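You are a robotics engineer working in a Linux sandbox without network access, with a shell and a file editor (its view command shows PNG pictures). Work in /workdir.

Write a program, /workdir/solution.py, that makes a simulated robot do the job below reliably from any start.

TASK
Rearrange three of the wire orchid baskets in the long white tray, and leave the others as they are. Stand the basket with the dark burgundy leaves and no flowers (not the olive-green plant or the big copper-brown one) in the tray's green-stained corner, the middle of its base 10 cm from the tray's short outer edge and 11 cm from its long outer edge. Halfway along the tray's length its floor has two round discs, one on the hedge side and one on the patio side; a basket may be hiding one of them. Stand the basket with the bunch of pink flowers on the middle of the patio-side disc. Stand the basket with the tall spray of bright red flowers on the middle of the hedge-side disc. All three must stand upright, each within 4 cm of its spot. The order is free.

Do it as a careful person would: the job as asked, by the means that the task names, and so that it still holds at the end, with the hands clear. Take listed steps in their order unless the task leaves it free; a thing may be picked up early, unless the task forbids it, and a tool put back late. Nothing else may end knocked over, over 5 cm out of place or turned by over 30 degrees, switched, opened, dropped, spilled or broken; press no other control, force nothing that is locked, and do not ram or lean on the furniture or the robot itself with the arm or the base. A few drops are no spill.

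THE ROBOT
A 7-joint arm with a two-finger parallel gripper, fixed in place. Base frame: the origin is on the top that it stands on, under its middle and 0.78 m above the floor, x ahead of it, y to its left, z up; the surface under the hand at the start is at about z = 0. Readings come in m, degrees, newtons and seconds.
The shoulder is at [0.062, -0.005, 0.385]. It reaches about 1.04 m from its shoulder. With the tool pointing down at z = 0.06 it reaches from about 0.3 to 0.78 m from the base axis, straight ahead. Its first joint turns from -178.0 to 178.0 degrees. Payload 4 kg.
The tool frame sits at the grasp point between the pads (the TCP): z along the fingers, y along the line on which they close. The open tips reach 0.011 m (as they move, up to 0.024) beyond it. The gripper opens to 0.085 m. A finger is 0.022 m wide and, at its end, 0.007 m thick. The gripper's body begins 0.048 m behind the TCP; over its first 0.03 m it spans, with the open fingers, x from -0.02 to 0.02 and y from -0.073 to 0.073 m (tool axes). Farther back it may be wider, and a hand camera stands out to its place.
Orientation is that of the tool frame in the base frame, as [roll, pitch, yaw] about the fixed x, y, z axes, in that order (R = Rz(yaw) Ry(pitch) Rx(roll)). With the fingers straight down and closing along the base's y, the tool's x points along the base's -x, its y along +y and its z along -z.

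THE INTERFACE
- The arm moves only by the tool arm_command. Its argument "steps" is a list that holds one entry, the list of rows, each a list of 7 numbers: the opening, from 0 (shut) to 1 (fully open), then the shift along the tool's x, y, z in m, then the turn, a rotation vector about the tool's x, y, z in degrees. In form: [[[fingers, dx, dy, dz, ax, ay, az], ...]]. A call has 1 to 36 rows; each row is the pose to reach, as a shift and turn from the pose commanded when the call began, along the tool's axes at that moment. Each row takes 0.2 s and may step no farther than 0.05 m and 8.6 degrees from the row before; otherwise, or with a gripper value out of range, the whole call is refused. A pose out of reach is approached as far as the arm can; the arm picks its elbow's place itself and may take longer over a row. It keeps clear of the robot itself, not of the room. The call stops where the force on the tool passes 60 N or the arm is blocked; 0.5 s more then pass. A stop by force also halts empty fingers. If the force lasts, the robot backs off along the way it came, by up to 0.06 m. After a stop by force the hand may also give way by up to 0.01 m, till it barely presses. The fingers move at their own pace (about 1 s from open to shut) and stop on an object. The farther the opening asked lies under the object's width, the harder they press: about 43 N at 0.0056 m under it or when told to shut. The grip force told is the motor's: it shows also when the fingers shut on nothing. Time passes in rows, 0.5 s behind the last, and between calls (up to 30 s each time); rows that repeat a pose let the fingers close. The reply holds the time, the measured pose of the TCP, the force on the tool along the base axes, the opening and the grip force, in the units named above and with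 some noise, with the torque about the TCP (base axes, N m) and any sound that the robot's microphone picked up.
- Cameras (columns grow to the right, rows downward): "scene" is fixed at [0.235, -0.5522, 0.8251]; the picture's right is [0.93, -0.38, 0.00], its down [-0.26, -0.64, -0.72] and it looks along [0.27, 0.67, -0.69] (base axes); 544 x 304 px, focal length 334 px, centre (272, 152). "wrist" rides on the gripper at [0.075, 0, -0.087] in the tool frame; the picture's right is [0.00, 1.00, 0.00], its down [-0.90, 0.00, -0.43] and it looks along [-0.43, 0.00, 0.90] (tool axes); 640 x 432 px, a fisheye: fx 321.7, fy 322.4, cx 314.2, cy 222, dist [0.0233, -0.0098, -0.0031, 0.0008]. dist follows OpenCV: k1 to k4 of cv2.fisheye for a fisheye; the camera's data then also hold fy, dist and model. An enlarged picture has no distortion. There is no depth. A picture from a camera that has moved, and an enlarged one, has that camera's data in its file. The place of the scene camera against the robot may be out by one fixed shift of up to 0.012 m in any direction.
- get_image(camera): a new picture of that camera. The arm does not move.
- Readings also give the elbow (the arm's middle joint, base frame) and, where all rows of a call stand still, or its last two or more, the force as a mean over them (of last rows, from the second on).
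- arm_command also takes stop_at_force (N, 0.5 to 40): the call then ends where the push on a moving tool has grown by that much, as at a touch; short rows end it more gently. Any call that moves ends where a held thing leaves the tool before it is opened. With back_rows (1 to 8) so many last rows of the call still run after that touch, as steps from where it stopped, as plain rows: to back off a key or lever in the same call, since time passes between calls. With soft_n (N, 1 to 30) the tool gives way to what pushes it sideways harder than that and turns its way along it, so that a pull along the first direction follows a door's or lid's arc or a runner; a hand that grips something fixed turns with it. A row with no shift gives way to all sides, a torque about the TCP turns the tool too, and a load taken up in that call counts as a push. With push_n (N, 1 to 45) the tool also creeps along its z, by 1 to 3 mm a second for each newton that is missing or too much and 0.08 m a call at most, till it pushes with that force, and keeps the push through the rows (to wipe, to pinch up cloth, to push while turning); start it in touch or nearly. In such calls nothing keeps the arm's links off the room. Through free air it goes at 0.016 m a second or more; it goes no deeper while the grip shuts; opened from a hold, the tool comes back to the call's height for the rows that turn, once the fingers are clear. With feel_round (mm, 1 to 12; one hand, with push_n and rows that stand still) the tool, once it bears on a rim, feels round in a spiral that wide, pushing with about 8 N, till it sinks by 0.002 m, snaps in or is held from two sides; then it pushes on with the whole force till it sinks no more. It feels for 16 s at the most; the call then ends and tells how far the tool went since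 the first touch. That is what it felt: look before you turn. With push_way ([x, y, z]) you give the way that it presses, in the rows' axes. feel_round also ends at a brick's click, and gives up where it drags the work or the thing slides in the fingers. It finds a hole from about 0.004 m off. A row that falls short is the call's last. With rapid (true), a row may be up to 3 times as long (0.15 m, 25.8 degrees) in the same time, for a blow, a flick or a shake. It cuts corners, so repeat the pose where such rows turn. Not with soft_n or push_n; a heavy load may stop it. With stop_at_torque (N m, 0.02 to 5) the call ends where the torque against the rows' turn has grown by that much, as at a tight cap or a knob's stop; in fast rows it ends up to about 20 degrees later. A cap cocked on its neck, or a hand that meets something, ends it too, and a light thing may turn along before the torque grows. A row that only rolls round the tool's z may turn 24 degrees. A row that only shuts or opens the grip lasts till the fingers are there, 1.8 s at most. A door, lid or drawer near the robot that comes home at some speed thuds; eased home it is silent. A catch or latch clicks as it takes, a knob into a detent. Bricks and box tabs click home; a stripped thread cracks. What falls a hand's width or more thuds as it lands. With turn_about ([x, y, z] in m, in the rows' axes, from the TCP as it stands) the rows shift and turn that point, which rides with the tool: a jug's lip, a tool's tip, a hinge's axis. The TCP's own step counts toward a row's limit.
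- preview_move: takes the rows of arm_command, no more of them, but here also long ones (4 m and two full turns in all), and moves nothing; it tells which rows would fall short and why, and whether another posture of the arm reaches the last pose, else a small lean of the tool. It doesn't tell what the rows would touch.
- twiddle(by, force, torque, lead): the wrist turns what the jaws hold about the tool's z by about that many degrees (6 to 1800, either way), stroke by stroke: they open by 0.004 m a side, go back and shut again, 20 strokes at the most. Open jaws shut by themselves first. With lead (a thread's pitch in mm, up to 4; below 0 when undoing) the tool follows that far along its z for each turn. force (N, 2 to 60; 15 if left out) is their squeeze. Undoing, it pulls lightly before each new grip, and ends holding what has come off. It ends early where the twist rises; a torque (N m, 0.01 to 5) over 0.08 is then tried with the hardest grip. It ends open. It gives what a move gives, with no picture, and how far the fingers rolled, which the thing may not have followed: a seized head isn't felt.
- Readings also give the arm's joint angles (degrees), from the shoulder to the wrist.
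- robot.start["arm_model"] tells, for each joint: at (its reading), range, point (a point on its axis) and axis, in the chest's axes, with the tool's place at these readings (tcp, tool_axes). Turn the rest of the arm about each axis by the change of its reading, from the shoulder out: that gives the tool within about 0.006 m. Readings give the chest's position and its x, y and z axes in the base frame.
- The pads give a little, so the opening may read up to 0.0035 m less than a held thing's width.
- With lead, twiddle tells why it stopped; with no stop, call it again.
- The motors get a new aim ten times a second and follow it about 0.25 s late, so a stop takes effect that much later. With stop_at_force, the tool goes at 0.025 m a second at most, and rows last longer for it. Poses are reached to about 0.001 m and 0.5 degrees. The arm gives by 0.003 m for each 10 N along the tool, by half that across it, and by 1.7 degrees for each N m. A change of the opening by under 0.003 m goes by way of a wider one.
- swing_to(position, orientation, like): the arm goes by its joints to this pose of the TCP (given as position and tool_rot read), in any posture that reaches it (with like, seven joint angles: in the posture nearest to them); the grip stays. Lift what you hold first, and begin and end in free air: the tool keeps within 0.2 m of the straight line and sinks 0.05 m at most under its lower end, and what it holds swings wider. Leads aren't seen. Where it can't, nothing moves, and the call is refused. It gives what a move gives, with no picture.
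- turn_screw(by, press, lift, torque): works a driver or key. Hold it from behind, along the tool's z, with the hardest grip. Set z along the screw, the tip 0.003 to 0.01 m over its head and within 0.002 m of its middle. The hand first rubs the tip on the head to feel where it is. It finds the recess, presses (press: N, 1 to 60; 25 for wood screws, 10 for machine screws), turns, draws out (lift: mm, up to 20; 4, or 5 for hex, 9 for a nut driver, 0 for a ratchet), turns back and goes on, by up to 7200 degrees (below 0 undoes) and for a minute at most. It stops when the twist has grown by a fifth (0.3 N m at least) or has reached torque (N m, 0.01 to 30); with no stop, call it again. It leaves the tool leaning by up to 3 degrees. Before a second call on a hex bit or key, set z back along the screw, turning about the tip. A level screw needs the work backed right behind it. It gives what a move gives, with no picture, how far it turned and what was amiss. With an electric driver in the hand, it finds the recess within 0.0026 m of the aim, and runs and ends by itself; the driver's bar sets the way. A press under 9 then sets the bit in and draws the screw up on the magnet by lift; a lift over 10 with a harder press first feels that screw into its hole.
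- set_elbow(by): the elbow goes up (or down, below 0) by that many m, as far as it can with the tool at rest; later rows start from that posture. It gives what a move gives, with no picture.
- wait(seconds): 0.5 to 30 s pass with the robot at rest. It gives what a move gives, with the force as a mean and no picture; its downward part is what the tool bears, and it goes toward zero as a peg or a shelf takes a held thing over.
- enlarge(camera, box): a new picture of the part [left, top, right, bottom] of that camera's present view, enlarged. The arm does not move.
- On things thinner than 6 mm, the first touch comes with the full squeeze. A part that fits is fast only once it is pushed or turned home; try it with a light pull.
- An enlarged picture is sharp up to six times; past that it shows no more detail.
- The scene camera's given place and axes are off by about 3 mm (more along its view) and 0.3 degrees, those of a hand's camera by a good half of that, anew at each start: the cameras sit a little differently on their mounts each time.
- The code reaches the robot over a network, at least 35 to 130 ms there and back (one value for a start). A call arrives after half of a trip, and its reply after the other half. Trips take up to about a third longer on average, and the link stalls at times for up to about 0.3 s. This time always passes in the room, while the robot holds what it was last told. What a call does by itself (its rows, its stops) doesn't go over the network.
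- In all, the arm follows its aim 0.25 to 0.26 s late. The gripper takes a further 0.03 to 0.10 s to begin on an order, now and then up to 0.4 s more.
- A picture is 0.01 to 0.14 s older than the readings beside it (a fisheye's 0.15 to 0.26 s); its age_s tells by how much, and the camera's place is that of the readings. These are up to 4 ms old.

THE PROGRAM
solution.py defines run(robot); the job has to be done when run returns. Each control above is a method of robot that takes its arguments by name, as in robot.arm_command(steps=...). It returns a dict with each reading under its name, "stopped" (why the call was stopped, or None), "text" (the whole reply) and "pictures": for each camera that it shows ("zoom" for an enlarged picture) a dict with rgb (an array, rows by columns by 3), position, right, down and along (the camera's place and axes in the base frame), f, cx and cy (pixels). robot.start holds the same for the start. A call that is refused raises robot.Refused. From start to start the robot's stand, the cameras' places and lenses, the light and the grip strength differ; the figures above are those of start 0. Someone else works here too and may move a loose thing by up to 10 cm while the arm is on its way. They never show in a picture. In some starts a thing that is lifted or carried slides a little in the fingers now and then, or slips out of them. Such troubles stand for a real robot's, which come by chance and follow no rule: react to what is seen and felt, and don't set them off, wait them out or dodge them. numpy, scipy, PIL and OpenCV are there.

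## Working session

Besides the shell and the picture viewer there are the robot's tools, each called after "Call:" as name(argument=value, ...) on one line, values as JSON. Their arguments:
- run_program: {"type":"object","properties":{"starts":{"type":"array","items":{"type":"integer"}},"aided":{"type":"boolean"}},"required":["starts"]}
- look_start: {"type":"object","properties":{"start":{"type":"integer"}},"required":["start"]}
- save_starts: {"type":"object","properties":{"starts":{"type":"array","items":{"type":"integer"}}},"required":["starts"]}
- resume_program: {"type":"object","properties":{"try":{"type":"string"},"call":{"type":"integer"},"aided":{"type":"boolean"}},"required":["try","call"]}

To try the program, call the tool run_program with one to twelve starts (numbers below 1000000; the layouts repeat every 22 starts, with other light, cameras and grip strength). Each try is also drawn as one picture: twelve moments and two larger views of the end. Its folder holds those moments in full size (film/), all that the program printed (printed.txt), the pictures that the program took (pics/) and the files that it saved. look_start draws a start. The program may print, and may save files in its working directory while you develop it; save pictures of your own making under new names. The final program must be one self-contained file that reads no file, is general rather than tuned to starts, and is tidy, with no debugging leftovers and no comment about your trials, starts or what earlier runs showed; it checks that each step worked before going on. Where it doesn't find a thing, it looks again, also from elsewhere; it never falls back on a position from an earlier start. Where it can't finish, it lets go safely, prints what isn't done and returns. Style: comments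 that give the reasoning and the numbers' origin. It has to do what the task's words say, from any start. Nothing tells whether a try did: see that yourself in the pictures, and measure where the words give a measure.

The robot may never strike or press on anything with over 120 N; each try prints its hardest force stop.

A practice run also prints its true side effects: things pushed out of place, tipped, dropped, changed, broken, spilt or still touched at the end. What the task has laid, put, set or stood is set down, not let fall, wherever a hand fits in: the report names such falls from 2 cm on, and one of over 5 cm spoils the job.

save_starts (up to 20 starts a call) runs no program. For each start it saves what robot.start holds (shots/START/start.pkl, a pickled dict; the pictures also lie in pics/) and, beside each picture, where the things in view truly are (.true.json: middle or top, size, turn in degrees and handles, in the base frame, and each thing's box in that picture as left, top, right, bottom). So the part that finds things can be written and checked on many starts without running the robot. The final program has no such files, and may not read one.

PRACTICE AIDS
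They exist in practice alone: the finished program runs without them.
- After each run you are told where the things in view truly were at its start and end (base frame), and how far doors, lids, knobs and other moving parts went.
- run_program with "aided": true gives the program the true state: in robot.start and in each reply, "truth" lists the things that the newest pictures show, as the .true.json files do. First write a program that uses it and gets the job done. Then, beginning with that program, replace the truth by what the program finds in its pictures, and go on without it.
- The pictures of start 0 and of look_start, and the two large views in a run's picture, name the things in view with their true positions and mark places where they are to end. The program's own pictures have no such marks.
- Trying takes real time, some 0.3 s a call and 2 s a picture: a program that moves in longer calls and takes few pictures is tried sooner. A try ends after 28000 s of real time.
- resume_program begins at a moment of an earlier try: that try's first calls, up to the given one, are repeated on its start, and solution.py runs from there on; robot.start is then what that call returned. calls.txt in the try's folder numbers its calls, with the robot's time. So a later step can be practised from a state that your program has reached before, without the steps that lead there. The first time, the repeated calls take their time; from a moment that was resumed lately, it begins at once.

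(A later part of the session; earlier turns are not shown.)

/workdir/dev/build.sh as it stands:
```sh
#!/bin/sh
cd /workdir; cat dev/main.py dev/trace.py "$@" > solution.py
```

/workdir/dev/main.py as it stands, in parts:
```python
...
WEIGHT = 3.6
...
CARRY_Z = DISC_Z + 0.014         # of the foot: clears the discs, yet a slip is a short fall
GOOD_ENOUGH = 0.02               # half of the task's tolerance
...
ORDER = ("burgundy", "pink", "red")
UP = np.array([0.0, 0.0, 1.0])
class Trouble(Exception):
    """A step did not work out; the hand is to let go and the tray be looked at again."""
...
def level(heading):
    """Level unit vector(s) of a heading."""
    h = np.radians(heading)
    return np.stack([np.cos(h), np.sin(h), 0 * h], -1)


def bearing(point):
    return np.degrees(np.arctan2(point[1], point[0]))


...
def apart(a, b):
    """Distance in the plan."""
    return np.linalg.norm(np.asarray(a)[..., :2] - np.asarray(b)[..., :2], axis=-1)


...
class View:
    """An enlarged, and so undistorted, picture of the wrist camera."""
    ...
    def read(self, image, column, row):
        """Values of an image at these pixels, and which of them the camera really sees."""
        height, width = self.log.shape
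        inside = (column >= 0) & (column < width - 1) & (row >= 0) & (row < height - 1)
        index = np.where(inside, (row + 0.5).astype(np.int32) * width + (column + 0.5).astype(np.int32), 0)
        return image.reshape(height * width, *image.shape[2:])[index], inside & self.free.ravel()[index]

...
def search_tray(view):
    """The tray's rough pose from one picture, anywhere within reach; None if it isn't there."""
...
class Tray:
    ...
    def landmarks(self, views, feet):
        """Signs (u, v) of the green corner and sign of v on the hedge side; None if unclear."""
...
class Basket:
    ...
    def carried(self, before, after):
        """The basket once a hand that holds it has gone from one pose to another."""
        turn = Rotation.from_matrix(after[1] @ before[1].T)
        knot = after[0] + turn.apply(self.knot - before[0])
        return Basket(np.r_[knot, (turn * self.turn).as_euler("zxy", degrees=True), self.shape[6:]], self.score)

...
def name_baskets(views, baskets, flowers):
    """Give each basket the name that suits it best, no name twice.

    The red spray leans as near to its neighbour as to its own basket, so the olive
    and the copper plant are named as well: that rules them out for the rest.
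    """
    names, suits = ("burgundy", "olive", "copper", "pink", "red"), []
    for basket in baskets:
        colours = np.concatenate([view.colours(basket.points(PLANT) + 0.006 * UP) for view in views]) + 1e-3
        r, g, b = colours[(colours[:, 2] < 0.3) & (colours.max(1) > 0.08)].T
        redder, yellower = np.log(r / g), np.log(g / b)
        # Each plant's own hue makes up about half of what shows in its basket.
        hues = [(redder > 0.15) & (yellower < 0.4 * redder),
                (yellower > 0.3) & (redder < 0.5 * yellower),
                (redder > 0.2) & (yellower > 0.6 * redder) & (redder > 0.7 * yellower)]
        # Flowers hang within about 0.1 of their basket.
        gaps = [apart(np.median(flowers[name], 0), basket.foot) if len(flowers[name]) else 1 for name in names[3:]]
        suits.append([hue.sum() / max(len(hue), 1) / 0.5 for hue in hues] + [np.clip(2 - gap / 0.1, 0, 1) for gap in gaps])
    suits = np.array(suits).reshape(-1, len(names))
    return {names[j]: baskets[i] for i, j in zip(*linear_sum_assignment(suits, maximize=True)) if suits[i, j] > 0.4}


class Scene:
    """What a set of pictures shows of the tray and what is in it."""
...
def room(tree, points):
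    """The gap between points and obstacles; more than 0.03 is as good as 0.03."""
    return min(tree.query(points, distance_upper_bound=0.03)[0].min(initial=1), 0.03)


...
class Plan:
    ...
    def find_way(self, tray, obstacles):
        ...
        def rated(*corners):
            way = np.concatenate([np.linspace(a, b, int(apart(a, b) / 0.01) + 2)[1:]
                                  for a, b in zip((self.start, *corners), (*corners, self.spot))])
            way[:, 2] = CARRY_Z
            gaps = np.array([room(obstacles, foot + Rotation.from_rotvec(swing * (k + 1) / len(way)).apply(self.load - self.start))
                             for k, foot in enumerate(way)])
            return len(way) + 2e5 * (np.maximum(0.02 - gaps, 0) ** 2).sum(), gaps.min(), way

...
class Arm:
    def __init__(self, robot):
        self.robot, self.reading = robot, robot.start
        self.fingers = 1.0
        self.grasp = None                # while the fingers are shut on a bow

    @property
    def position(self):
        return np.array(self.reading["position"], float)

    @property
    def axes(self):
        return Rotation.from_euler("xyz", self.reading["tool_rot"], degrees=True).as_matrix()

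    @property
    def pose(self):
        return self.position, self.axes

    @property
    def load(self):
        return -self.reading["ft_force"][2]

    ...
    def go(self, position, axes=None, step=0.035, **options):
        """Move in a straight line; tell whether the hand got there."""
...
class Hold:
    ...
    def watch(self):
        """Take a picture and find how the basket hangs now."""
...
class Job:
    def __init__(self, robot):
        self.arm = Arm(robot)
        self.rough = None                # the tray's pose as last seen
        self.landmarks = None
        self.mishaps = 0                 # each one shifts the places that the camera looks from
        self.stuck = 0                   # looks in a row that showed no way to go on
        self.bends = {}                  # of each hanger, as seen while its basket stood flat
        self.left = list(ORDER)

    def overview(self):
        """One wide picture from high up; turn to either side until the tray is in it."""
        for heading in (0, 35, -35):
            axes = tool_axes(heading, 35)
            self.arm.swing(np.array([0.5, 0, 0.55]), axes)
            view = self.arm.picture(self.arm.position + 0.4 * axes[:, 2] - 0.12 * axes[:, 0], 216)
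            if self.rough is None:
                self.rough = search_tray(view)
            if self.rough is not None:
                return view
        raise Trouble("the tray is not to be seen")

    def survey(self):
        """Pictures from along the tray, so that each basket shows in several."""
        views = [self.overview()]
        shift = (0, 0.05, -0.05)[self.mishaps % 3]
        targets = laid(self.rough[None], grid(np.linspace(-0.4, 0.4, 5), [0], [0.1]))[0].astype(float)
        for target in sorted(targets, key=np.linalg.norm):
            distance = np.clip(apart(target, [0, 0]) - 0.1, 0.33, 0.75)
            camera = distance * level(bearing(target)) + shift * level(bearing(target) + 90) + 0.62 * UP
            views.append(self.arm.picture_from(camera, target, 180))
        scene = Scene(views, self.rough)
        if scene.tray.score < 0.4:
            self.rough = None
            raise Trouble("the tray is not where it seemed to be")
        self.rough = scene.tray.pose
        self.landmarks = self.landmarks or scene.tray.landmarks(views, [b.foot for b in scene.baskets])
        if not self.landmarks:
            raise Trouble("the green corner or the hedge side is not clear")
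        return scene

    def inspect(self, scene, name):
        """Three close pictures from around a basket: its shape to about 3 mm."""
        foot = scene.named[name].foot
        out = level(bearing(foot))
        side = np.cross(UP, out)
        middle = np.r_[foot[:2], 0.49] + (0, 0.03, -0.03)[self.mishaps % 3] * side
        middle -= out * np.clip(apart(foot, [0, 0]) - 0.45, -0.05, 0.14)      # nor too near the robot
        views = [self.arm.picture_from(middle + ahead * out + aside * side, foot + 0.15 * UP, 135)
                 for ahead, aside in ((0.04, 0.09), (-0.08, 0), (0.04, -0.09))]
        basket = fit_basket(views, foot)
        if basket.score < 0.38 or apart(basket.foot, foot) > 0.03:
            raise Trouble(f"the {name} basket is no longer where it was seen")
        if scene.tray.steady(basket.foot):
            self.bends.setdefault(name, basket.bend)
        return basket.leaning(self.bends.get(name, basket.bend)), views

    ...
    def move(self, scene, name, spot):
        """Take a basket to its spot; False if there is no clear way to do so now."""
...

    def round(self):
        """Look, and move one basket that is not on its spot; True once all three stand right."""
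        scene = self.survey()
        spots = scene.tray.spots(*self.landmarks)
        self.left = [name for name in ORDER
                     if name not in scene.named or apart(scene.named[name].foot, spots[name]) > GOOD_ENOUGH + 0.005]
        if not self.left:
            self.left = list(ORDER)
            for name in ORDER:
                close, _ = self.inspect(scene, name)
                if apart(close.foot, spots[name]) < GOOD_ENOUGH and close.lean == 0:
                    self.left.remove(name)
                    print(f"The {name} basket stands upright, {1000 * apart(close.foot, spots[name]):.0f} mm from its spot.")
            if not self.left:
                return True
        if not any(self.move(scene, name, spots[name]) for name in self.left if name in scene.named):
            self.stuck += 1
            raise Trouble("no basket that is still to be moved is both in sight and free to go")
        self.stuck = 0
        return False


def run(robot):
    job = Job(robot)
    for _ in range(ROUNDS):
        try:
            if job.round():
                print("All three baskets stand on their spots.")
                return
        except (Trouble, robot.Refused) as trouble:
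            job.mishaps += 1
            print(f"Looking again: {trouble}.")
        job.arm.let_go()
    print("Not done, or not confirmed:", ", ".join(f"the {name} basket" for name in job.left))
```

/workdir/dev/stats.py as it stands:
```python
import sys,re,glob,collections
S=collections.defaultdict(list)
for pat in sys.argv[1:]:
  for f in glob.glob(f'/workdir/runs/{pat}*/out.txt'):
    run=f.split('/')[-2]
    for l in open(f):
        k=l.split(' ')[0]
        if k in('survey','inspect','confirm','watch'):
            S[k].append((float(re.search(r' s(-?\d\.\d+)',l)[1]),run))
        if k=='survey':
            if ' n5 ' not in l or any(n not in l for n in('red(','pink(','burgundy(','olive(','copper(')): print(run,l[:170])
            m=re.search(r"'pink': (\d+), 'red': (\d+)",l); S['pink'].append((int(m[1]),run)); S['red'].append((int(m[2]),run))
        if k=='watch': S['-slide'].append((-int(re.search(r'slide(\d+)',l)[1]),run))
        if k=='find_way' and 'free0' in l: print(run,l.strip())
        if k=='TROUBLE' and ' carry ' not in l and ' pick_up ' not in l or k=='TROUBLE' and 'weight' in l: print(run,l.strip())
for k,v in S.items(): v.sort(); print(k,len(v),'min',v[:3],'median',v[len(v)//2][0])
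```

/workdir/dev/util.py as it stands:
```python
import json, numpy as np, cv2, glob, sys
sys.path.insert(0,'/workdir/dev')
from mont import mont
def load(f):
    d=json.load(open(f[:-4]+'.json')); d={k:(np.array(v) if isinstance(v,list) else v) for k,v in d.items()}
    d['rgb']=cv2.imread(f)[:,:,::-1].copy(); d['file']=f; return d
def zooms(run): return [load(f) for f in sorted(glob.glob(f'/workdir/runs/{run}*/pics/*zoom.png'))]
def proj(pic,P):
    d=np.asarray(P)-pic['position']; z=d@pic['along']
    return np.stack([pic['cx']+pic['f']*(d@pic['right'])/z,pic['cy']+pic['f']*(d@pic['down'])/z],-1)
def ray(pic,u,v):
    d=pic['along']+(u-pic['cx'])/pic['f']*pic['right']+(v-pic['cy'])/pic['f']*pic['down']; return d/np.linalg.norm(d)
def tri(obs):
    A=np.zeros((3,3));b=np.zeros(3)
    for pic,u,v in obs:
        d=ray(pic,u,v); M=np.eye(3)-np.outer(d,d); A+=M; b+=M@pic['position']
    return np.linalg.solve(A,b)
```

```bash
cd /workdir; for s in 17 19; do echo == $s; sed -n '/==== stress/,$p' runs/019_start$s/out.txt | grep "^inspect\|^pick_up\|TROUBLE in [bciw][^a]\|^carry\|^watch" | awk '/^watch/{w=$0;next} /^carry/{print w;next} {print}' | sed 's/K([-0-9,]*) yaw/yaw/; s/tip[0-9.]* //; s/\[.*//' | cut -c1-140; done; python dev/stats.py 019
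```

```text
== 17
inspect pink foot(738,247) yaw48 lean0.0 low-0 bend9 s0.51 | true rose dK(1,1,-4) dyaw-0 tilt0 low4 c(735,243) 
pick_up heading363 tilt15 opp1 w61.5 
watch slide0 foot(600,97) yaw48 lean0.6 low27 bend9 s0.78 | true rose dK(-0,1,-3) dyaw-0 tilt0 low32 c(599,93) 
inspect red foot(730,38) yaw33 lean3.8 low4 bend22 s0.58 | true red  dK(1,1,-2) dyaw2 tilt8 low1 c(727,45) 
pick_up heading33 tilt10 opp0 w45.2 
watch slide1 foot(714,-24) yaw30 lean4.3 low28 bend22 s0.66 | true red  dK(-2,2,-4) dyaw0 tilt12 low22 c(717,-11) 
inspect burgundy foot(328,-163) yaw45 lean7.8 low2 bend3 s0.59 | true burg dK(0,1,-3) dyaw-0 tilt9 low2 c(313,-177) 
inspect pink foot(601,95) yaw48 lean0.0 low8 bend8 s0.49 | true rose dK(1,1,-5) dyaw-0 tilt0 low13 c(599,93) 
inspect red foot(720,-0) yaw23 lean0.0 low7 bend26 s0.61 | true red  dK(3,1,-6) dyaw1 tilt0 low13 c(718,-5) 
inspect burgundy foot(328,-163) yaw45 lean7.9 low2 bend3 s0.59 | true burg dK(0,1,-3) dyaw-0 tilt9 low2 c(313,-177) 
pick_up heading270 tilt10 opp1 w61.2 
watch slide0 foot(316,-178) yaw44 lean1.2 low27 bend3 s0.74 | true burg dK(1,1,-3) dyaw-0 tilt1 low31 c(313,-178) 
inspect burgundy foot(314,-177) yaw44 lean0.0 low1 bend0 s0.60 | true burg dK(1,2,-3) dyaw0 tilt0 low4 c(313,-179) 
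inspect pink foot(604,93) yaw48 lean0.0 low7 bend9 s0.46 | true rose dK(2,0,-6) dyaw0 tilt0 low13 c(599,93) 
inspect red foot(719,-1) yaw23 lean0.0 low10 bend25 s0.60 | true red  dK(1,1,-3) dyaw1 tilt0 low13 c(718,-5) 
inspect red foot(719,-1) yaw23 lean0.0 low10 bend25 s0.60 | true red  dK(1,1,-3) dyaw1 tilt0 low13 c(718,-5) 
pick_up heading23 tilt10 opp0 w46.4 
watch slide0 foot(716,-24) yaw21 lean4.1 low27 bend25 s0.72 | true red  dK(-1,0,-3) dyaw-2 tilt5 low30 c(723,-25) 
inspect burgundy foot(313,-178) yaw44 lean0.0 low1 bend1 s0.58 | true burg dK(1,1,-3) dyaw0 tilt0 low4 c(313,-179) 
inspect pink foot(601,95) yaw48 lean0.0 low8 bend8 s0.47 | true rose dK(1,1,-5) dyaw-0 tilt0 low13 c(599,93) 
inspect red foot(720,-23) yaw26 lean0.0 low7 bend25 s0.58 | true red  dK(1,1,-6) dyaw1 tilt0 low13 c(718,-27) 
== 19
inspect burgundy foot(617,62) yaw12 lean7.0 low3 bend1 s0.56 | true burg dK(1,-2,-1) dyaw-1 tilt7 low2 c(609,47) 
pick_up heading327 tilt10 opp1 w65.1 
watch slide3 foot(348,-142) yaw47 lean2.2 low27 bend1 s0.62 | true burg dK(-1,-1,-1) dyaw0 tilt1 low28 c(344,-140) 
inspect pink foot(729,196) yaw83 lean0.0 low3 bend7 s0.55 | true rose dK(1,-0,-1) dyaw-0 tilt0 low4 c(728,196) 
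pick_up heading398 tilt10 opp1 w61.0 
TROUBLE in bring the basket slipped out of the pinch
inspect red foot(863,76) yaw53 lean0.0 low4 bend22 s0.59 | true red  dK(-1,-1,0) dyaw0 tilt0 low4 c(860,76) 
pick_up heading53 tilt45 opp0 w46.5 
watch slide6 foot(748,9) yaw56 lean9.2 low27 bend22 s0.63 | true red  dK(0,-0,-2) dyaw-1 tilt9 low28 c(750,27) 
inspect burgundy foot(332,-145) yaw46 lean0.0 low5 bend7 s0.62 | true burg dK(0,-1,0) dyaw-0 tilt2 low4 c(336,-142) 
inspect pink foot(642,138) yaw60 lean0.0 low14 bend8 s0.51 | true rose dK(1,-2,1) dyaw-0 tilt0 low13 c(642,137) 
inspect red foot(747,28) yaw62 lean0.0 low16 bend23 s0.63 | true red  dK(-1,-1,3) dyaw0 tilt0 low13 c(747,27) 
019_start19 TROUBLE in bring the basket slipped out of the pinch
019_start3 TROUBLE in bring the basket does not hang freely
survey 21 min [(0.52, '019_start17'), (0.52, '019_start17'), (0.52, '019_start17')] median 0.56
pink 21 min [(464, '019_start3'), (494, '019_start3'), (502, '019_start17')] median 564
red 21 min [(83, '019_start17'), (86, '019_start17'), (95, '019_start17')] median 151
inspect 30 min [(0.46, '019_start17'), (0.47, '019_start17'), (0.49, '019_start17')] median 0.57
confirm 30 min [(0.43, '019_start17'), (0.49, '019_start19'), (0.5, '019_start3')] median 0.59
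watch 58 min [(0.62, '019_start19'), (0.63, '019_start19'), (0.65, '019_start17')] median 0.75
-slide 58 min [(-12, '019_start17'), (-6, '019_start19'), (-5, '019_start19')] median 0
```

```bash
cd /workdir; cat > dev/t_margin.py <<'EOF'
from t_hold import *
import main, itertools, json
cap={}
_lsa=main.linear_sum_assignment
def lsa(s,maximize): cap['s']=s; return _lsa(s,maximize=maximize)
main.linear_sum_assignment=lsa
_share=main.share
def share(*a): r=_share(*a); cap.setdefault('sh',[]).append(r); return r
main.share=share
runs=sorted(r for p in sys.argv[3:] for r in glob.glob(f'/workdir/runs/{p}_*'))
for run in runs[int(sys.argv[1])::int(sys.argv[2])]:
    files=sorted(glob.glob(run+'/pics/*zoom.png'))
    k=[i for i,f_ in enumerate(files) if json.load(open(f_[:-4]+'.json'))['position'][2]>0.58]
    out=[];rough=None
    for k0 in k[::6]:
        V=[View(load(f_),0.085) for f_ in files[k0:k0+6]]
        if rough is None: rough=search_tray(V[0])
        S=Scene(V,rough); s=cap['s']; n=len(s)
        if not out:
            cap['sh']=[]; S.tray.landmarks(V,[b.foot for b in S.baskets]); lm=np.round(cap['sh'],2)
        if n!=5: out.append(f'n{n}'); continue
        P=sorted(((sum(s[p[j],j] for j in range(5)),p) for p in itertools.permutations(range(5))),reverse=True)
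        key=lambda p:(p[0],p[3],p[4]); second=next(x for x in P if key(x[1])!=key(P[0][1]))
        own=[s[P[0][1][j],j] for j in range(5)]
        out.append('%.2f/%.2f/%.2f'%(P[0][0]-second[0],own[0],min(own[3:])))
    print(run[-12:],' '.join(out),'stain',' '.join('%.2f'%x for x in lm[:4]),'hedge',' '.join('%.2f'%x for x in lm[4:]),flush=True)
EOF
(OMP_NUM_THREADS=1 python dev/t_margin.py 0 2 017 018 019 > dev/o1.txt & OMP_NUM_THREADS=1 python dev/t_margin.py 1 2 017 018 019 > dev/o2.txt; wait); echo "margin/burgundy suit/flower suit"; cat dev/o1.txt dev/o2.txt
```

```text
margin/burgundy suit/flower suit
/017_start10 0.87/0.76/1.00 0.91/0.61/1.00 0.86/0.59/1.00 1.13/0.55/1.00 stain 0.00 0.24 0.00 0.01 hedge 0.98 0.00
s/017_start3 0.88/0.75/1.00 0.89/0.51/1.00 0.83/0.50/1.00 1.17/0.59/1.00 stain 0.00 0.21 0.00 0.01 hedge 0.98 0.00
/018_start16 0.92/0.90/1.00 0.93/0.75/1.00 0.90/0.68/1.00 1.16/0.68/1.00 stain 0.00 0.29 0.00 0.01 hedge 0.98 0.00
/018_start18 0.93/0.86/1.00 0.93/0.64/1.00 0.93/0.64/1.00 1.15/0.67/1.00 stain 0.00 0.27 0.00 0.00 hedge 0.98 0.00
/018_start20 0.96/0.87/1.00 0.96/0.66/1.00 1.20/0.66/1.00 1.20/0.67/1.00 stain 0.00 0.24 0.00 0.01 hedge 0.98 0.00
/019_start19 0.92/0.82/1.00 0.92/0.97/1.00 0.67/0.98/1.00 0.68/0.97/1.00 0.88/0.61/1.00 0.93/0.58/1.00 0.94/0.58/1.00 stain 0.00 0.25 0.00 0.01 hedge 0.98 0.00
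/017_start14 0.94/0.77/1.00 0.98/0.67/1.00 0.98/0.52/1.00 0.90/0.44/1.00 0.91/0.46/1.00 0.98/0.44/1.00 stain 0.00 0.25 0.00 0.01 hedge 0.98 0.00
/018_start15 0.91/0.77/1.00 0.89/0.75/1.00 0.90/0.64/1.00 1.16/0.66/1.00 stain 0.00 0.25 0.00 0.01 hedge 0.98 0.00
/018_start17 0.93/0.81/1.00 0.89/0.57/1.00 0.96/0.54/1.00 1.16/0.71/1.00 stain 0.00 0.25 0.00 0.01 hedge 0.98 0.00
/018_start19 0.92/0.81/1.00 0.90/0.69/1.00 0.90/0.69/1.00 1.16/0.69/1.00 stain 0.00 0.25 0.00 0.01 hedge 0.98 0.00
/019_start17 0.93/0.80/1.00 0.91/0.70/1.00 0.68/0.70/1.00 0.67/0.74/1.00 0.71/0.65/1.00 1.31/0.74/1.00 1.26/0.65/1.00 1.25/0.67/1.00 stain 0.00 0.24 0.00 0.01 hedge 0.98 0.00
s/019_start3 0.86/0.75/1.00 0.89/0.84/1.00 0.89/0.80/1.00 0.85/0.58/1.00 0.87/0.56/1.00 1.08/0.49/1.00 stain 0.00 0.21 0.00 0.02 hedge 0.98 0.00
```

```bash
cd /workdir; python - <<'EOF'
s=open('dev/main.py').read()
def rep(a,b,n=1):
    global s
    assert s.count(a)==n,(a,s.count(a))
    s=s.replace(a,b)
rep('''    return {names[j]: baskets[i] for i, j in zip(*linear_sum_assignment(suits, maximize=True)) if suits[i, j] > 0.4}''',
'''    pairs = zip(*linear_sum_assignment(suits, maximize=True))
    return {names[j]: baskets[i] for i, j in pairs if suits[i, j] > 0.25}''')
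rep('''        self.mishaps = 0                 # each one shifts the places that the camera looks from
''','''        self.mishaps = 0
''')
rep('''    def overview(self):''','''    @property
    def aside(self):
        """After each mishap the camera looks from other places: to the left, then to the right."""
        return (0, 1, -1)[self.mishaps % 3]

    def overview(self):''')
rep('np.array([0.5, 0, 0.55])','np.array([0.5, 0.05 * self.aside, 0.55])')
rep('''        shift = (0, 0.05, -0.05)[self.mishaps % 3]
''','')
rep('''            camera = distance * level(bearing(target)) + shift * level(bearing(target) + 90) + 0.62 * UP
''','''            camera = distance * level(bearing(target)) + 0.05 * self.aside * level(bearing(target) + 90) + 0.62 * UP
''')
rep('(0, 0.03, -0.03)[self.mishaps % 3] * side','0.03 * self.aside * side')
rep('''ahead * out + aside * side, foot + 0.15 * UP, 135)
                 for ahead, aside in''','''ahead * out + left * side, foot + 0.15 * UP, 135)
                 for ahead, left in''')
i=s.index('    def round(self):'); j=s.index('        if not any(self.move(')
s=s[:i]+'''    def check(self, scene, spots):
        """Measure the three from close by, and note those that are off their spot or lean."""
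        close = {name: self.inspect(scene, name)[0] for name in ORDER}
        gaps = {name: apart(close[name].foot, spots[name]) for name in ORDER}
        self.left = [name for name in ORDER if gaps[name] > GOOD_ENOUGH or close[name].lean > 0]
        if not self.left:
            print("All three stand upright; from their spots:",
                  ", ".join(f"{name} {1000 * gap:.0f} mm" for name, gap in gaps.items()))

    def round(self):
        """Look, and move one basket that is not on its spot; True once all three stand right."""
        scene = self.survey()
        spots = scene.tray.spots(*self.landmarks)
        self.left = [name for name in ORDER               # the survey is good to about 0.005
                     if name not in scene.named or apart(scene.named[name].foot, spots[name]) > GOOD_ENOUGH + 0.005]
        if not self.left:
            self.check(scene, spots)
        if not self.left:
            return True
'''+s[j:]
rep('''            if job.round():
                print("All three baskets stand on their spots.")
                return
''','''            if job.round():
                return
''')
rep('''", ".join(f"the {name} basket" for name in job.left))''','''", ".join(f"the {name} basket" for name in job.left or ORDER))''')
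open('dev/main.py','w').write(s)
EOF
sed -n '/^# -* planning/,$p' dev/main.py | sed -n '/^class Arm/,$p'; python -m pyflakes dev/main.py 2>/dev/null; awk 'length>125' dev/main.py | wc -l
```

```text
class Arm:
    def __init__(self, robot):
        self.robot, self.reading = robot, robot.start
        self.fingers = 1.0
        self.grasp = None                # while the fingers are shut on a bow

    @property
    def position(self):
        return np.array(self.reading["position"], float)

    @property
    def axes(self):
        return Rotation.from_euler("xyz", self.reading["tool_rot"], degrees=True).as_matrix()

    @property
    def pose(self):
        return self.position, self.axes

    @property
    def load(self):
        return -self.reading["ft_force"][2]

    def _row(self, position, axes):
        """A pose as the shift and turn from the present one."""
        return np.r_[self.axes.T @ (position - self.position), Rotation.from_matrix(self.axes.T @ axes).as_rotvec(degrees=True)]

    def _send(self, rows, **options):
        self.reading = self.robot.arm_command(steps=[[[self.fingers, *map(float, row)] for row in rows]], **options)

    def go(self, position, axes=None, step=0.035, **options):
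        """Move in a straight line; tell whether the hand got there."""
        row = self._row(position, self.axes if axes is None else axes)
        count = int(max(np.linalg.norm(row[:3]) / step, np.linalg.norm(row[3:]) / 8)) + 1
        self._send([row * k / count for k in range(1, min(count, 36) + 1)], **options)
        if self.reading["stopped"]:
            return False
        if count > 36:
            return self.go(position, axes, step, **options)
        return np.linalg.norm(self.position - position) < 0.006

    def must_go(self, position, axes=None, **options):
        if not self.go(position, axes, **options):
            raise Trouble(f"the hand did not get where it was sent ({self.reading['stopped'] or 'out of reach'})")

    def can_go(self, poses):
        rows = [[self.fingers, *map(float, self._row(*pose))] for pose in poses]
        return not self.robot.preview_move(steps=[rows]).get("would fall short")

    def rise(self, z):
        if self.position[2] < z - 0.005:
            self.go(np.r_[self.position[:2], z])

    def swing(self, position, axes):
        """Go to a pose high above the tray by the joints, which also puts the elbow up."""
        self.rise(TRAVEL_Z + 0.07)                        # a swing may sink by 0.05
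        turn = Rotation.from_matrix(axes).as_euler("xyz", degrees=True)
        self.reading = self.robot.swing_to(position=position.tolist(), orientation=turn.tolist(), like=ELBOW_UP)

    def set_fingers(self, opening):
        self.fingers = float(opening / FULL_OPENING)
        self._send([np.zeros(6)])

    def pinch(self, grasp):
        """Twice the 0.0056 that gives the full squeeze; told to shut, they would dive after a slip."""
        self.grasp = grasp
        self.set_fingers(grasp.width - 0.012)
        if abs(self.reading["width"] - grasp.width) > 0.006:
            raise Trouble("the fingers did not shut on the bow's tips")

    def bears(self):
        """Whether the hand bears a basket, judged at rest; the force's noise is about 0.6."""
        self.reading = self.robot.wait(seconds=1.0)
        return self.load > WEIGHT / 2

    def lower(self):
        """Go down until something else bears the basket; tell whether it does."""
        lowest = FLOOR_Z + KNOT_HEIGHT - 0.02             # for the hand, with any grasp
        for _ in range(3):
            self.go(np.r_[self.position[:2], lowest], step=0.003, stop_at_force=0.7 * WEIGHT)
            # After the touch the hand barely presses, and it gives by 0.0003 to the newton.
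            self.go(self.position - 0.0004 * WEIGHT * UP)
            if not self.bears():
                return True
        return False

    def let_go(self):
        """Set down whatever hangs in the fingers, open them and back out."""
        if self.grasp:
            if self.bears():
                self.lower()
            self.set_fingers(self.grasp.opening)
            self.grasp = None
        if self.position[2] < TRAVEL_Z - 0.1:
            self.go(self.position - RUN_IN * self.axes[:, 2], step=0.02)
        self.rise(TRAVEL_Z)
        if self.fingers < 1:
            self.set_fingers(FULL_OPENING)

    def picture(self, target, half):
        """An enlargement around a point: unlike the plain picture it is exposed for that part."""
        x, y, z = CAMERA_AXES @ (self.axes.T @ (target - self.position) - CAMERA_IN_TOOL)
        # The fisheye's 322 pixels to the radian are close enough for aiming.
        pixel = [314, 222] + 322 * np.arctan2(np.hypot(x, y), z) * np.array([x, y]) / (np.hypot(x, y) + 1e-9)
        column, row = np.clip(pixel, half, [640 - half, 432 - half]).astype(int).tolist()
        reply = self.robot.enlarge(camera="wrist", box=[column - half, row - half, column + half, row + half])
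        return View(reply["pictures"]["zoom"], self.reading["width"])

    def picture_from(self, camera, target, half):
        """Bring the camera to a place, with the target above the fingers in its picture."""
        heading = bearing(camera)
        best = 15 + np.degrees(np.arctan2((target - camera) @ level(heading), camera[2] - target[2]))
        for tilt in sorted(range(0, 70, 5), key=lambda t: abs(t - best)):
            axes = tool_axes(heading, tilt)
            if reachable(camera - axes @ CAMERA_IN_TOOL, axes):
                break
        self.go(camera - axes @ CAMERA_IN_TOOL, axes)     # a picture from nearby does as well
        return self.picture(target, half)


class Hold:
    """A basket in the pinch. The bow's wires show a slide; the plant's image shows a swing."""

    def __init__(self, arm, basket, view):
        self.arm, self.pose, self.width = arm, arm.pose, arm.reading["width"]
        self.grasped, self.pinch = basket, arm.grasp.pinch
        colours, seen = view.at(np.log(view.rgb + 0.1), basket.points(PLANT))
        # The bow hides part of the plant, and hardly moves in a swing: leave out 3 degrees around it.
        plant, bow = (np.column_stack(view.pixels(basket.points(own))) for own in (PLANT, TOP_WIRES[:, 0]))
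        seen &= cKDTree(bow).query(plant)[0] > view.f * np.radians(3)
        self.plant, self.colours = PLANT[seen], colours[seen]
        self.basket, self.slide = basket, 0.0

    def _likeness(self, view, image, shapes):
        """Correlation of the plant as it looked at the grasp with the picture, for each shape."""
        colours, seen = view.at(image, shaped(shapes, self.plant))
        seen = seen[..., None]
        count = np.maximum(seen.sum(1, keepdims=True), 1)
        now, then = ((c - (c * seen).sum(1, keepdims=True) / count) * seen for c in (colours, self.colours))
        return (now * then).sum((1, 2)) / np.sqrt((now * now).sum((1, 2)) * (then * then).sum((1, 2)) + 1e-6)

    def watch(self):
        """Take a picture and find how the basket hangs now."""
        rigid = self.grasped.carried(self.pose, self.arm.pose)
        view = self.arm.picture(rigid.knot - 0.06 * UP, 160)
        image = np.log(view.rgb + 0.1)
        across = self.arm.axes[:, 1]
        ways = np.array([across, np.cross(UP, across), UP])
        pinch = rigid.knot + rigid.turn.apply(self.pinch)

        def slipped(slips):
            """Shapes for slips: down, across the pads, and turns about the three ways."""
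            turn = Rotation.from_rotvec(slips[:, 2:] @ ways, degrees=True)
            knot = pinch + turn.apply(rigid.knot - pinch) - np.abs(slips[:, :1]) * UP + slips[:, 1:2] * across
            return np.c_[knot, (turn * rigid.turn).as_euler("zxy", degrees=True), np.tile(rigid.shape[6:], (len(slips), 1))]

        def score(slips, blur=0.0012):
            shapes = slipped(slips)
            return (basket_match([view], TOP_WIRES, blur)(shapes) + self._likeness(view, image, shapes)) / 2

        slips = grid(np.arange(0, 0.021, 0.005), [0], np.arange(-12, 13, 1.5), np.arange(-9, 10, 1.5), [0])
        slip, fit = climb(score, slips[np.argmax(score(slips, 0.002))], [0.003, 0.001, 1, 1, 1])
        if fit < 0.4:
            raise Trouble("the basket does not hang in the hand as it should")
        self.basket, self.slide = Basket(slipped(slip[None])[0], fit), abs(slip[0])

    def bring(self, foot, axes):
        """Bring the foot over a point, with the hand turned to these axes; then feel and look."""
        arm = self.arm
        turned = self.basket.carried(arm.pose, (arm.position, axes))
        arrived = arm.go(arm.position + np.r_[(foot - turned.foot)[:2], CARRY_Z - turned.lowest], axes, step=0.012)
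        if abs(arm.reading["width"] - self.width) > 0.005:
            raise Trouble("the basket slipped out of the pinch")
        if not arrived or abs(arm.load - WEIGHT) > 3:
            raise Trouble("the basket does not hang freely")
        self.watch()


# ---------------------------------------------------------------- the job

class Job:
    def __init__(self, robot):
        self.arm = Arm(robot)
        self.rough = None                # the tray's pose as last seen
        self.landmarks = None
        self.mishaps = 0
        self.stuck = 0                   # looks in a row that showed no way to go on
        self.bends = {}                  # of each hanger, as seen while its basket stood flat
        self.left = list(ORDER)

    @property
    def aside(self):
        """After each mishap the camera looks from other places: to the left, then to the right."""
        return (0, 1, -1)[self.mishaps % 3]

    def overview(self):
        """One wide picture from high up; turn to either side until the tray is in it."""
        for heading in (0, 35, -35):
            axes = tool_axes(heading, 35)
            self.arm.swing(np.array([0.5, 0.05 * self.aside, 0.55]), axes)
            view = self.arm.picture(self.arm.position + 0.4 * axes[:, 2] - 0.12 * axes[:, 0], 216)
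            if self.rough is None:
                self.rough = search_tray(view)
            if self.rough is not None:
                return view
        raise Trouble("the tray is not to be seen")

    def survey(self):
        """Pictures from along the tray, so that each basket shows in several."""
        views = [self.overview()]
        targets = laid(self.rough[None], grid(np.linspace(-0.4, 0.4, 5), [0], [0.1]))[0].astype(float)
        for target in sorted(targets, key=np.linalg.norm):
            distance = np.clip(apart(target, [0, 0]) - 0.1, 0.33, 0.75)
            camera = distance * level(bearing(target)) + 0.05 * self.aside * level(bearing(target) + 90) + 0.62 * UP
            views.append(self.arm.picture_from(camera, target, 180))
        scene = Scene(views, self.rough)
        if scene.tray.score < 0.4:
            self.rough = None
            raise Trouble("the tray is not where it seemed to be")
        self.rough = scene.tray.pose
        self.landmarks = self.landmarks or scene.tray.landmarks(views, [b.foot for b in scene.baskets])
        if not self.landmarks:
            raise Trouble("the green corner or the hedge side is not clear")
        return scene

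    def inspect(self, scene, name):
        """Three close pictures from around a basket: its shape to about 3 mm."""
        foot = scene.named[name].foot
        out = level(bearing(foot))
        side = np.cross(UP, out)
        middle = np.r_[foot[:2], 0.49] + 0.03 * self.aside * side
        middle -= out * np.clip(apart(foot, [0, 0]) - 0.45, -0.05, 0.14)      # nor too near the robot
        views = [self.arm.picture_from(middle + ahead * out + left * side, foot + 0.15 * UP, 135)
                 for ahead, left in ((0.04, 0.09), (-0.08, 0), (0.04, -0.09))]
        basket = fit_basket(views, foot)
        if basket.score < 0.38 or apart(basket.foot, foot) > 0.03:
            raise Trouble(f"the {name} basket is no longer where it was seen")
        if scene.tray.steady(basket.foot):
            self.bends.setdefault(name, basket.bend)
        return basket.leaning(self.bends.get(name, basket.bend)), views

    def confirm(self, basket, half):
        """Make sure by a new picture that the basket stands where it stood."""
        view = self.arm.picture(basket.knot - 0.04 * UP, half)
        whole, top = (basket_match([view], wires, 0.0012) for wires in (ALL_WIRES, TOP_WIRES))
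        shape, score = climb(lambda s: (whole(s) + top(s)) / 2, basket.shape, [0.002, 0.002, 0, 2, 0, 0, 0, 0, 0])
        if score < 0.35 or apart(shape, basket.knot) > 0.007:
            raise Trouble("the basket has been shifted")
        return Basket(shape, score), view

    def pick_up(self, basket, grasp):
        """Come in along the fingers, looking on the way, and pinch the bow."""
        arm = self.arm
        above, before, there = way_in(grasp.position, grasp.axes)
        arm.must_go(*above)
        arm.set_fingers(grasp.opening)
        arm.must_go(*before)
        self.confirm(basket, 120)
        arm.must_go(*there, step=0.01, stop_at_force=3)
        basket, view = self.confirm(basket, 160)
        arm.pinch(grasp)
        return Hold(arm, basket, view)

    def carry(self, hold, plan, tray):
        """Lift the basket, take it along its way in stretches of 0.06 and set it down."""
        grasped = self.arm.axes
        swing = Rotation.from_matrix(plan.axes @ grasped.T).as_rotvec()
        hold.bring(hold.basket.foot, grasped)
        done, last = 0, len(plan.way)
        while done < last:
            # A basket that has slid halfway down the pads is set down at the next flat place.
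            if hold.slide > 0.01 and last == len(plan.way):
                if tray.steady(hold.basket.foot) and last - done > 3:
                    break
                last = next((k + 1 for k in range(done, last - 4) if tray.steady(plan.way[k])), last)
            done = min(done + 6, last)
            hold.bring(plan.way[done - 1], Rotation.from_rotvec(swing * done / len(plan.way)).as_matrix() @ grasped)
        if done == len(plan.way) and apart(hold.basket.foot, plan.spot) > 0.003:
            hold.bring(plan.spot, plan.axes)
        if not self.arm.lower():
            raise Trouble("nothing takes the basket's weight")

    def move(self, scene, name, spot):
        """Take a basket to its spot; False if there is no clear way to do so now."""
        if any(apart(other.foot, spot) < 0.105 for other in scene.baskets if other is not scene.named[name]):
            return False                                  # a basket is 0.104 across
        basket, views = self.inspect(scene, name)
        scene.flowers = find_flowers(scene.views + views, scene.tray)
        for plan in plans_for(scene, name, basket, spot, may_brush=self.stuck >= 2):
            if self.arm.can_go(plan.poses):
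                self.carry(self.pick_up(basket, plan.grasp), plan, scene.tray)
                return True
        return False

    def check(self, scene, spots):
        """Measure the three from close by, and note those that are off their spot or lean."""
        close = {name: self.inspect(scene, name)[0] for name in ORDER}
        gaps = {name: apart(close[name].foot, spots[name]) for name in ORDER}
        self.left = [name for name in ORDER if gaps[name] > GOOD_ENOUGH or close[name].lean > 0]
        if not self.left:
            print("All three stand upright; from their spots:",
                  ", ".join(f"{name} {1000 * gap:.0f} mm" for name, gap in gaps.items()))

    def round(self):
        """Look, and move one basket that is not on its spot; True once all three stand right."""
        scene = self.survey()
        spots = scene.tray.spots(*self.landmarks)
        self.left = [name for name in ORDER               # the survey is good to about 0.005
                     if name not in scene.named or apart(scene.named[name].foot, spots[name]) > GOOD_ENOUGH + 0.005]
        if not self.left:
            self.check(scene, spots)
        if not self.left:
            return True
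        if not any(self.move(scene, name, spots[name]) for name in self.left if name in scene.named):
            self.stuck += 1
            raise Trouble("no basket that is still to be moved is both in sight and free to go")
        self.stuck = 0
        return False


def run(robot):
    job = Job(robot)
    for _ in range(ROUNDS):
        try:
            if job.round():
                return
        except (Trouble, robot.Refused) as trouble:
            job.mishaps += 1
            print(f"Looking again: {trouble}.")
        job.arm.let_go()
    print("Not done, or not confirmed:", ", ".join(f"the {name} basket" for name in job.left or ORDER))
2
```

```bash
cd /workdir; python - <<'EOF'
s=open('dev/main.py').read()
def rep(a,b,n=1):
    global s
    assert s.count(a)==n,(a,s.count(a))
    s=s.replace(a,b)
rep('''    def bring(self, foot, axes):
        """Bring the foot over a point, with the hand turned to these axes; then feel and look."""
        arm = self.arm
        turned = self.basket.carried(arm.pose, (arm.position, axes))
        arrived = arm.go(arm.position + np.r_[(foot - turned.foot)[:2], CARRY_Z - turned.lowest], axes, step=0.012)
        if abs(arm.reading["width"] - self.width) > 0.005:
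            raise Trouble("the basket slipped out of the pinch")
        if not arrived or abs(arm.load - WEIGHT) > 3:
            raise Trouble("the basket does not hang freely")
        self.watch()
''','''    def feel(self):
        """Without the bow between them the fingers close in by 0.012."""
        if abs(self.arm.reading["width"] - self.width) > 0.005:
            raise Trouble("the basket slipped out of the pinch")

    def bring(self, foot, axes):
        """Bring the foot over a point, with the hand turned to these axes; then feel and look."""
        arm = self.arm
        arm.rest(0.5)                                     # the last reading is older than the last picture
        self.feel()
        turned = self.basket.carried(arm.pose, (arm.position, axes))
        arrived = arm.go(arm.position + np.r_[(foot - turned.foot)[:2], CARRY_Z - turned.lowest], axes, step=0.012)
        self.feel()
        if not arrived or abs(arm.load - WEIGHT) > 3:     # five times the force's noise
            raise Trouble("the basket does not hang freely")
        self.watch()
''')
rep('''    def bears(self):
        """Whether the hand bears a basket, judged at rest; the force's noise is about 0.6."""
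        self.reading = self.robot.wait(seconds=1.0)
''','''    def rest(self, seconds):
        self.reading = self.robot.wait(seconds=seconds)

    def bears(self):
        """Whether the hand bears a basket, judged at rest; the force's noise is about 0.6."""
        self.rest(1.0)
''')
rep('''        """Twice the 0.0056 that gives the full squeeze; told to shut, they would dive after a slip."""
        self.grasp = grasp
''','''        """Close to 0.012 under the bow's width, twice what the full squeeze takes.

        The tips advance as they close: told to shut, they would press on a bow that slipped out.
        """
        self.grasp = grasp
''')
rep('''        return np.r_[self.axes.T @ (position - self.position), Rotation.from_matrix(self.axes.T @ axes).as_rotvec(degrees=True)]
''','''        turn = Rotation.from_matrix(self.axes.T @ axes).as_rotvec(degrees=True)
        return np.r_[self.axes.T @ (position - self.position), turn]
''')
rep('''            gaps = np.array([room(obstacles, foot + Rotation.from_rotvec(swing * (k + 1) / len(way)).apply(self.load - self.start))
                             for k, foot in enumerate(way)])
''','''            turns = (Rotation.from_rotvec(swing * (k + 1) / len(way)) for k in range(len(way)))
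            gaps = np.array([room(obstacles, foot + turn.apply(self.load - self.start)) for foot, turn in zip(way, turns)])
            # A centimetre less room than 0.02, at any one place, is worth a detour of 0.2.
''')
rep('''        if fit < 0.4:
''','''        if fit < 0.4:                                     # a held basket fits with 0.6 to 0.8
''')
rep('''        """Lift the basket, take it along its way in stretches of 0.06 and set it down."""
''','''        """Lift the basket, take it along its way and set it down.

        A stretch is six of the way's points, 0.06: a bow dragged that far after a slip
        leans its basket by 15 degrees, and from there it rocks back onto its foot.
        """
''')
open('dev/main.py','w').write(s)
EOF
cp dev/main.py solution.py; python -c "import solution"; grep -n -i "start[0-9 ]\|trial\|debug\|truth\|open(" solution.py; md5sum solution.py
```

```text
319:        # which is halfway between that disc and the start of the end wall.
546:    DEPTH = 0.009       # the tips start this high on the pads, which leaves 0.02 for a slide
568:        self.start = basket.foot
b648e9b972f44b4dff81b3870a1e364c  solution.py
```

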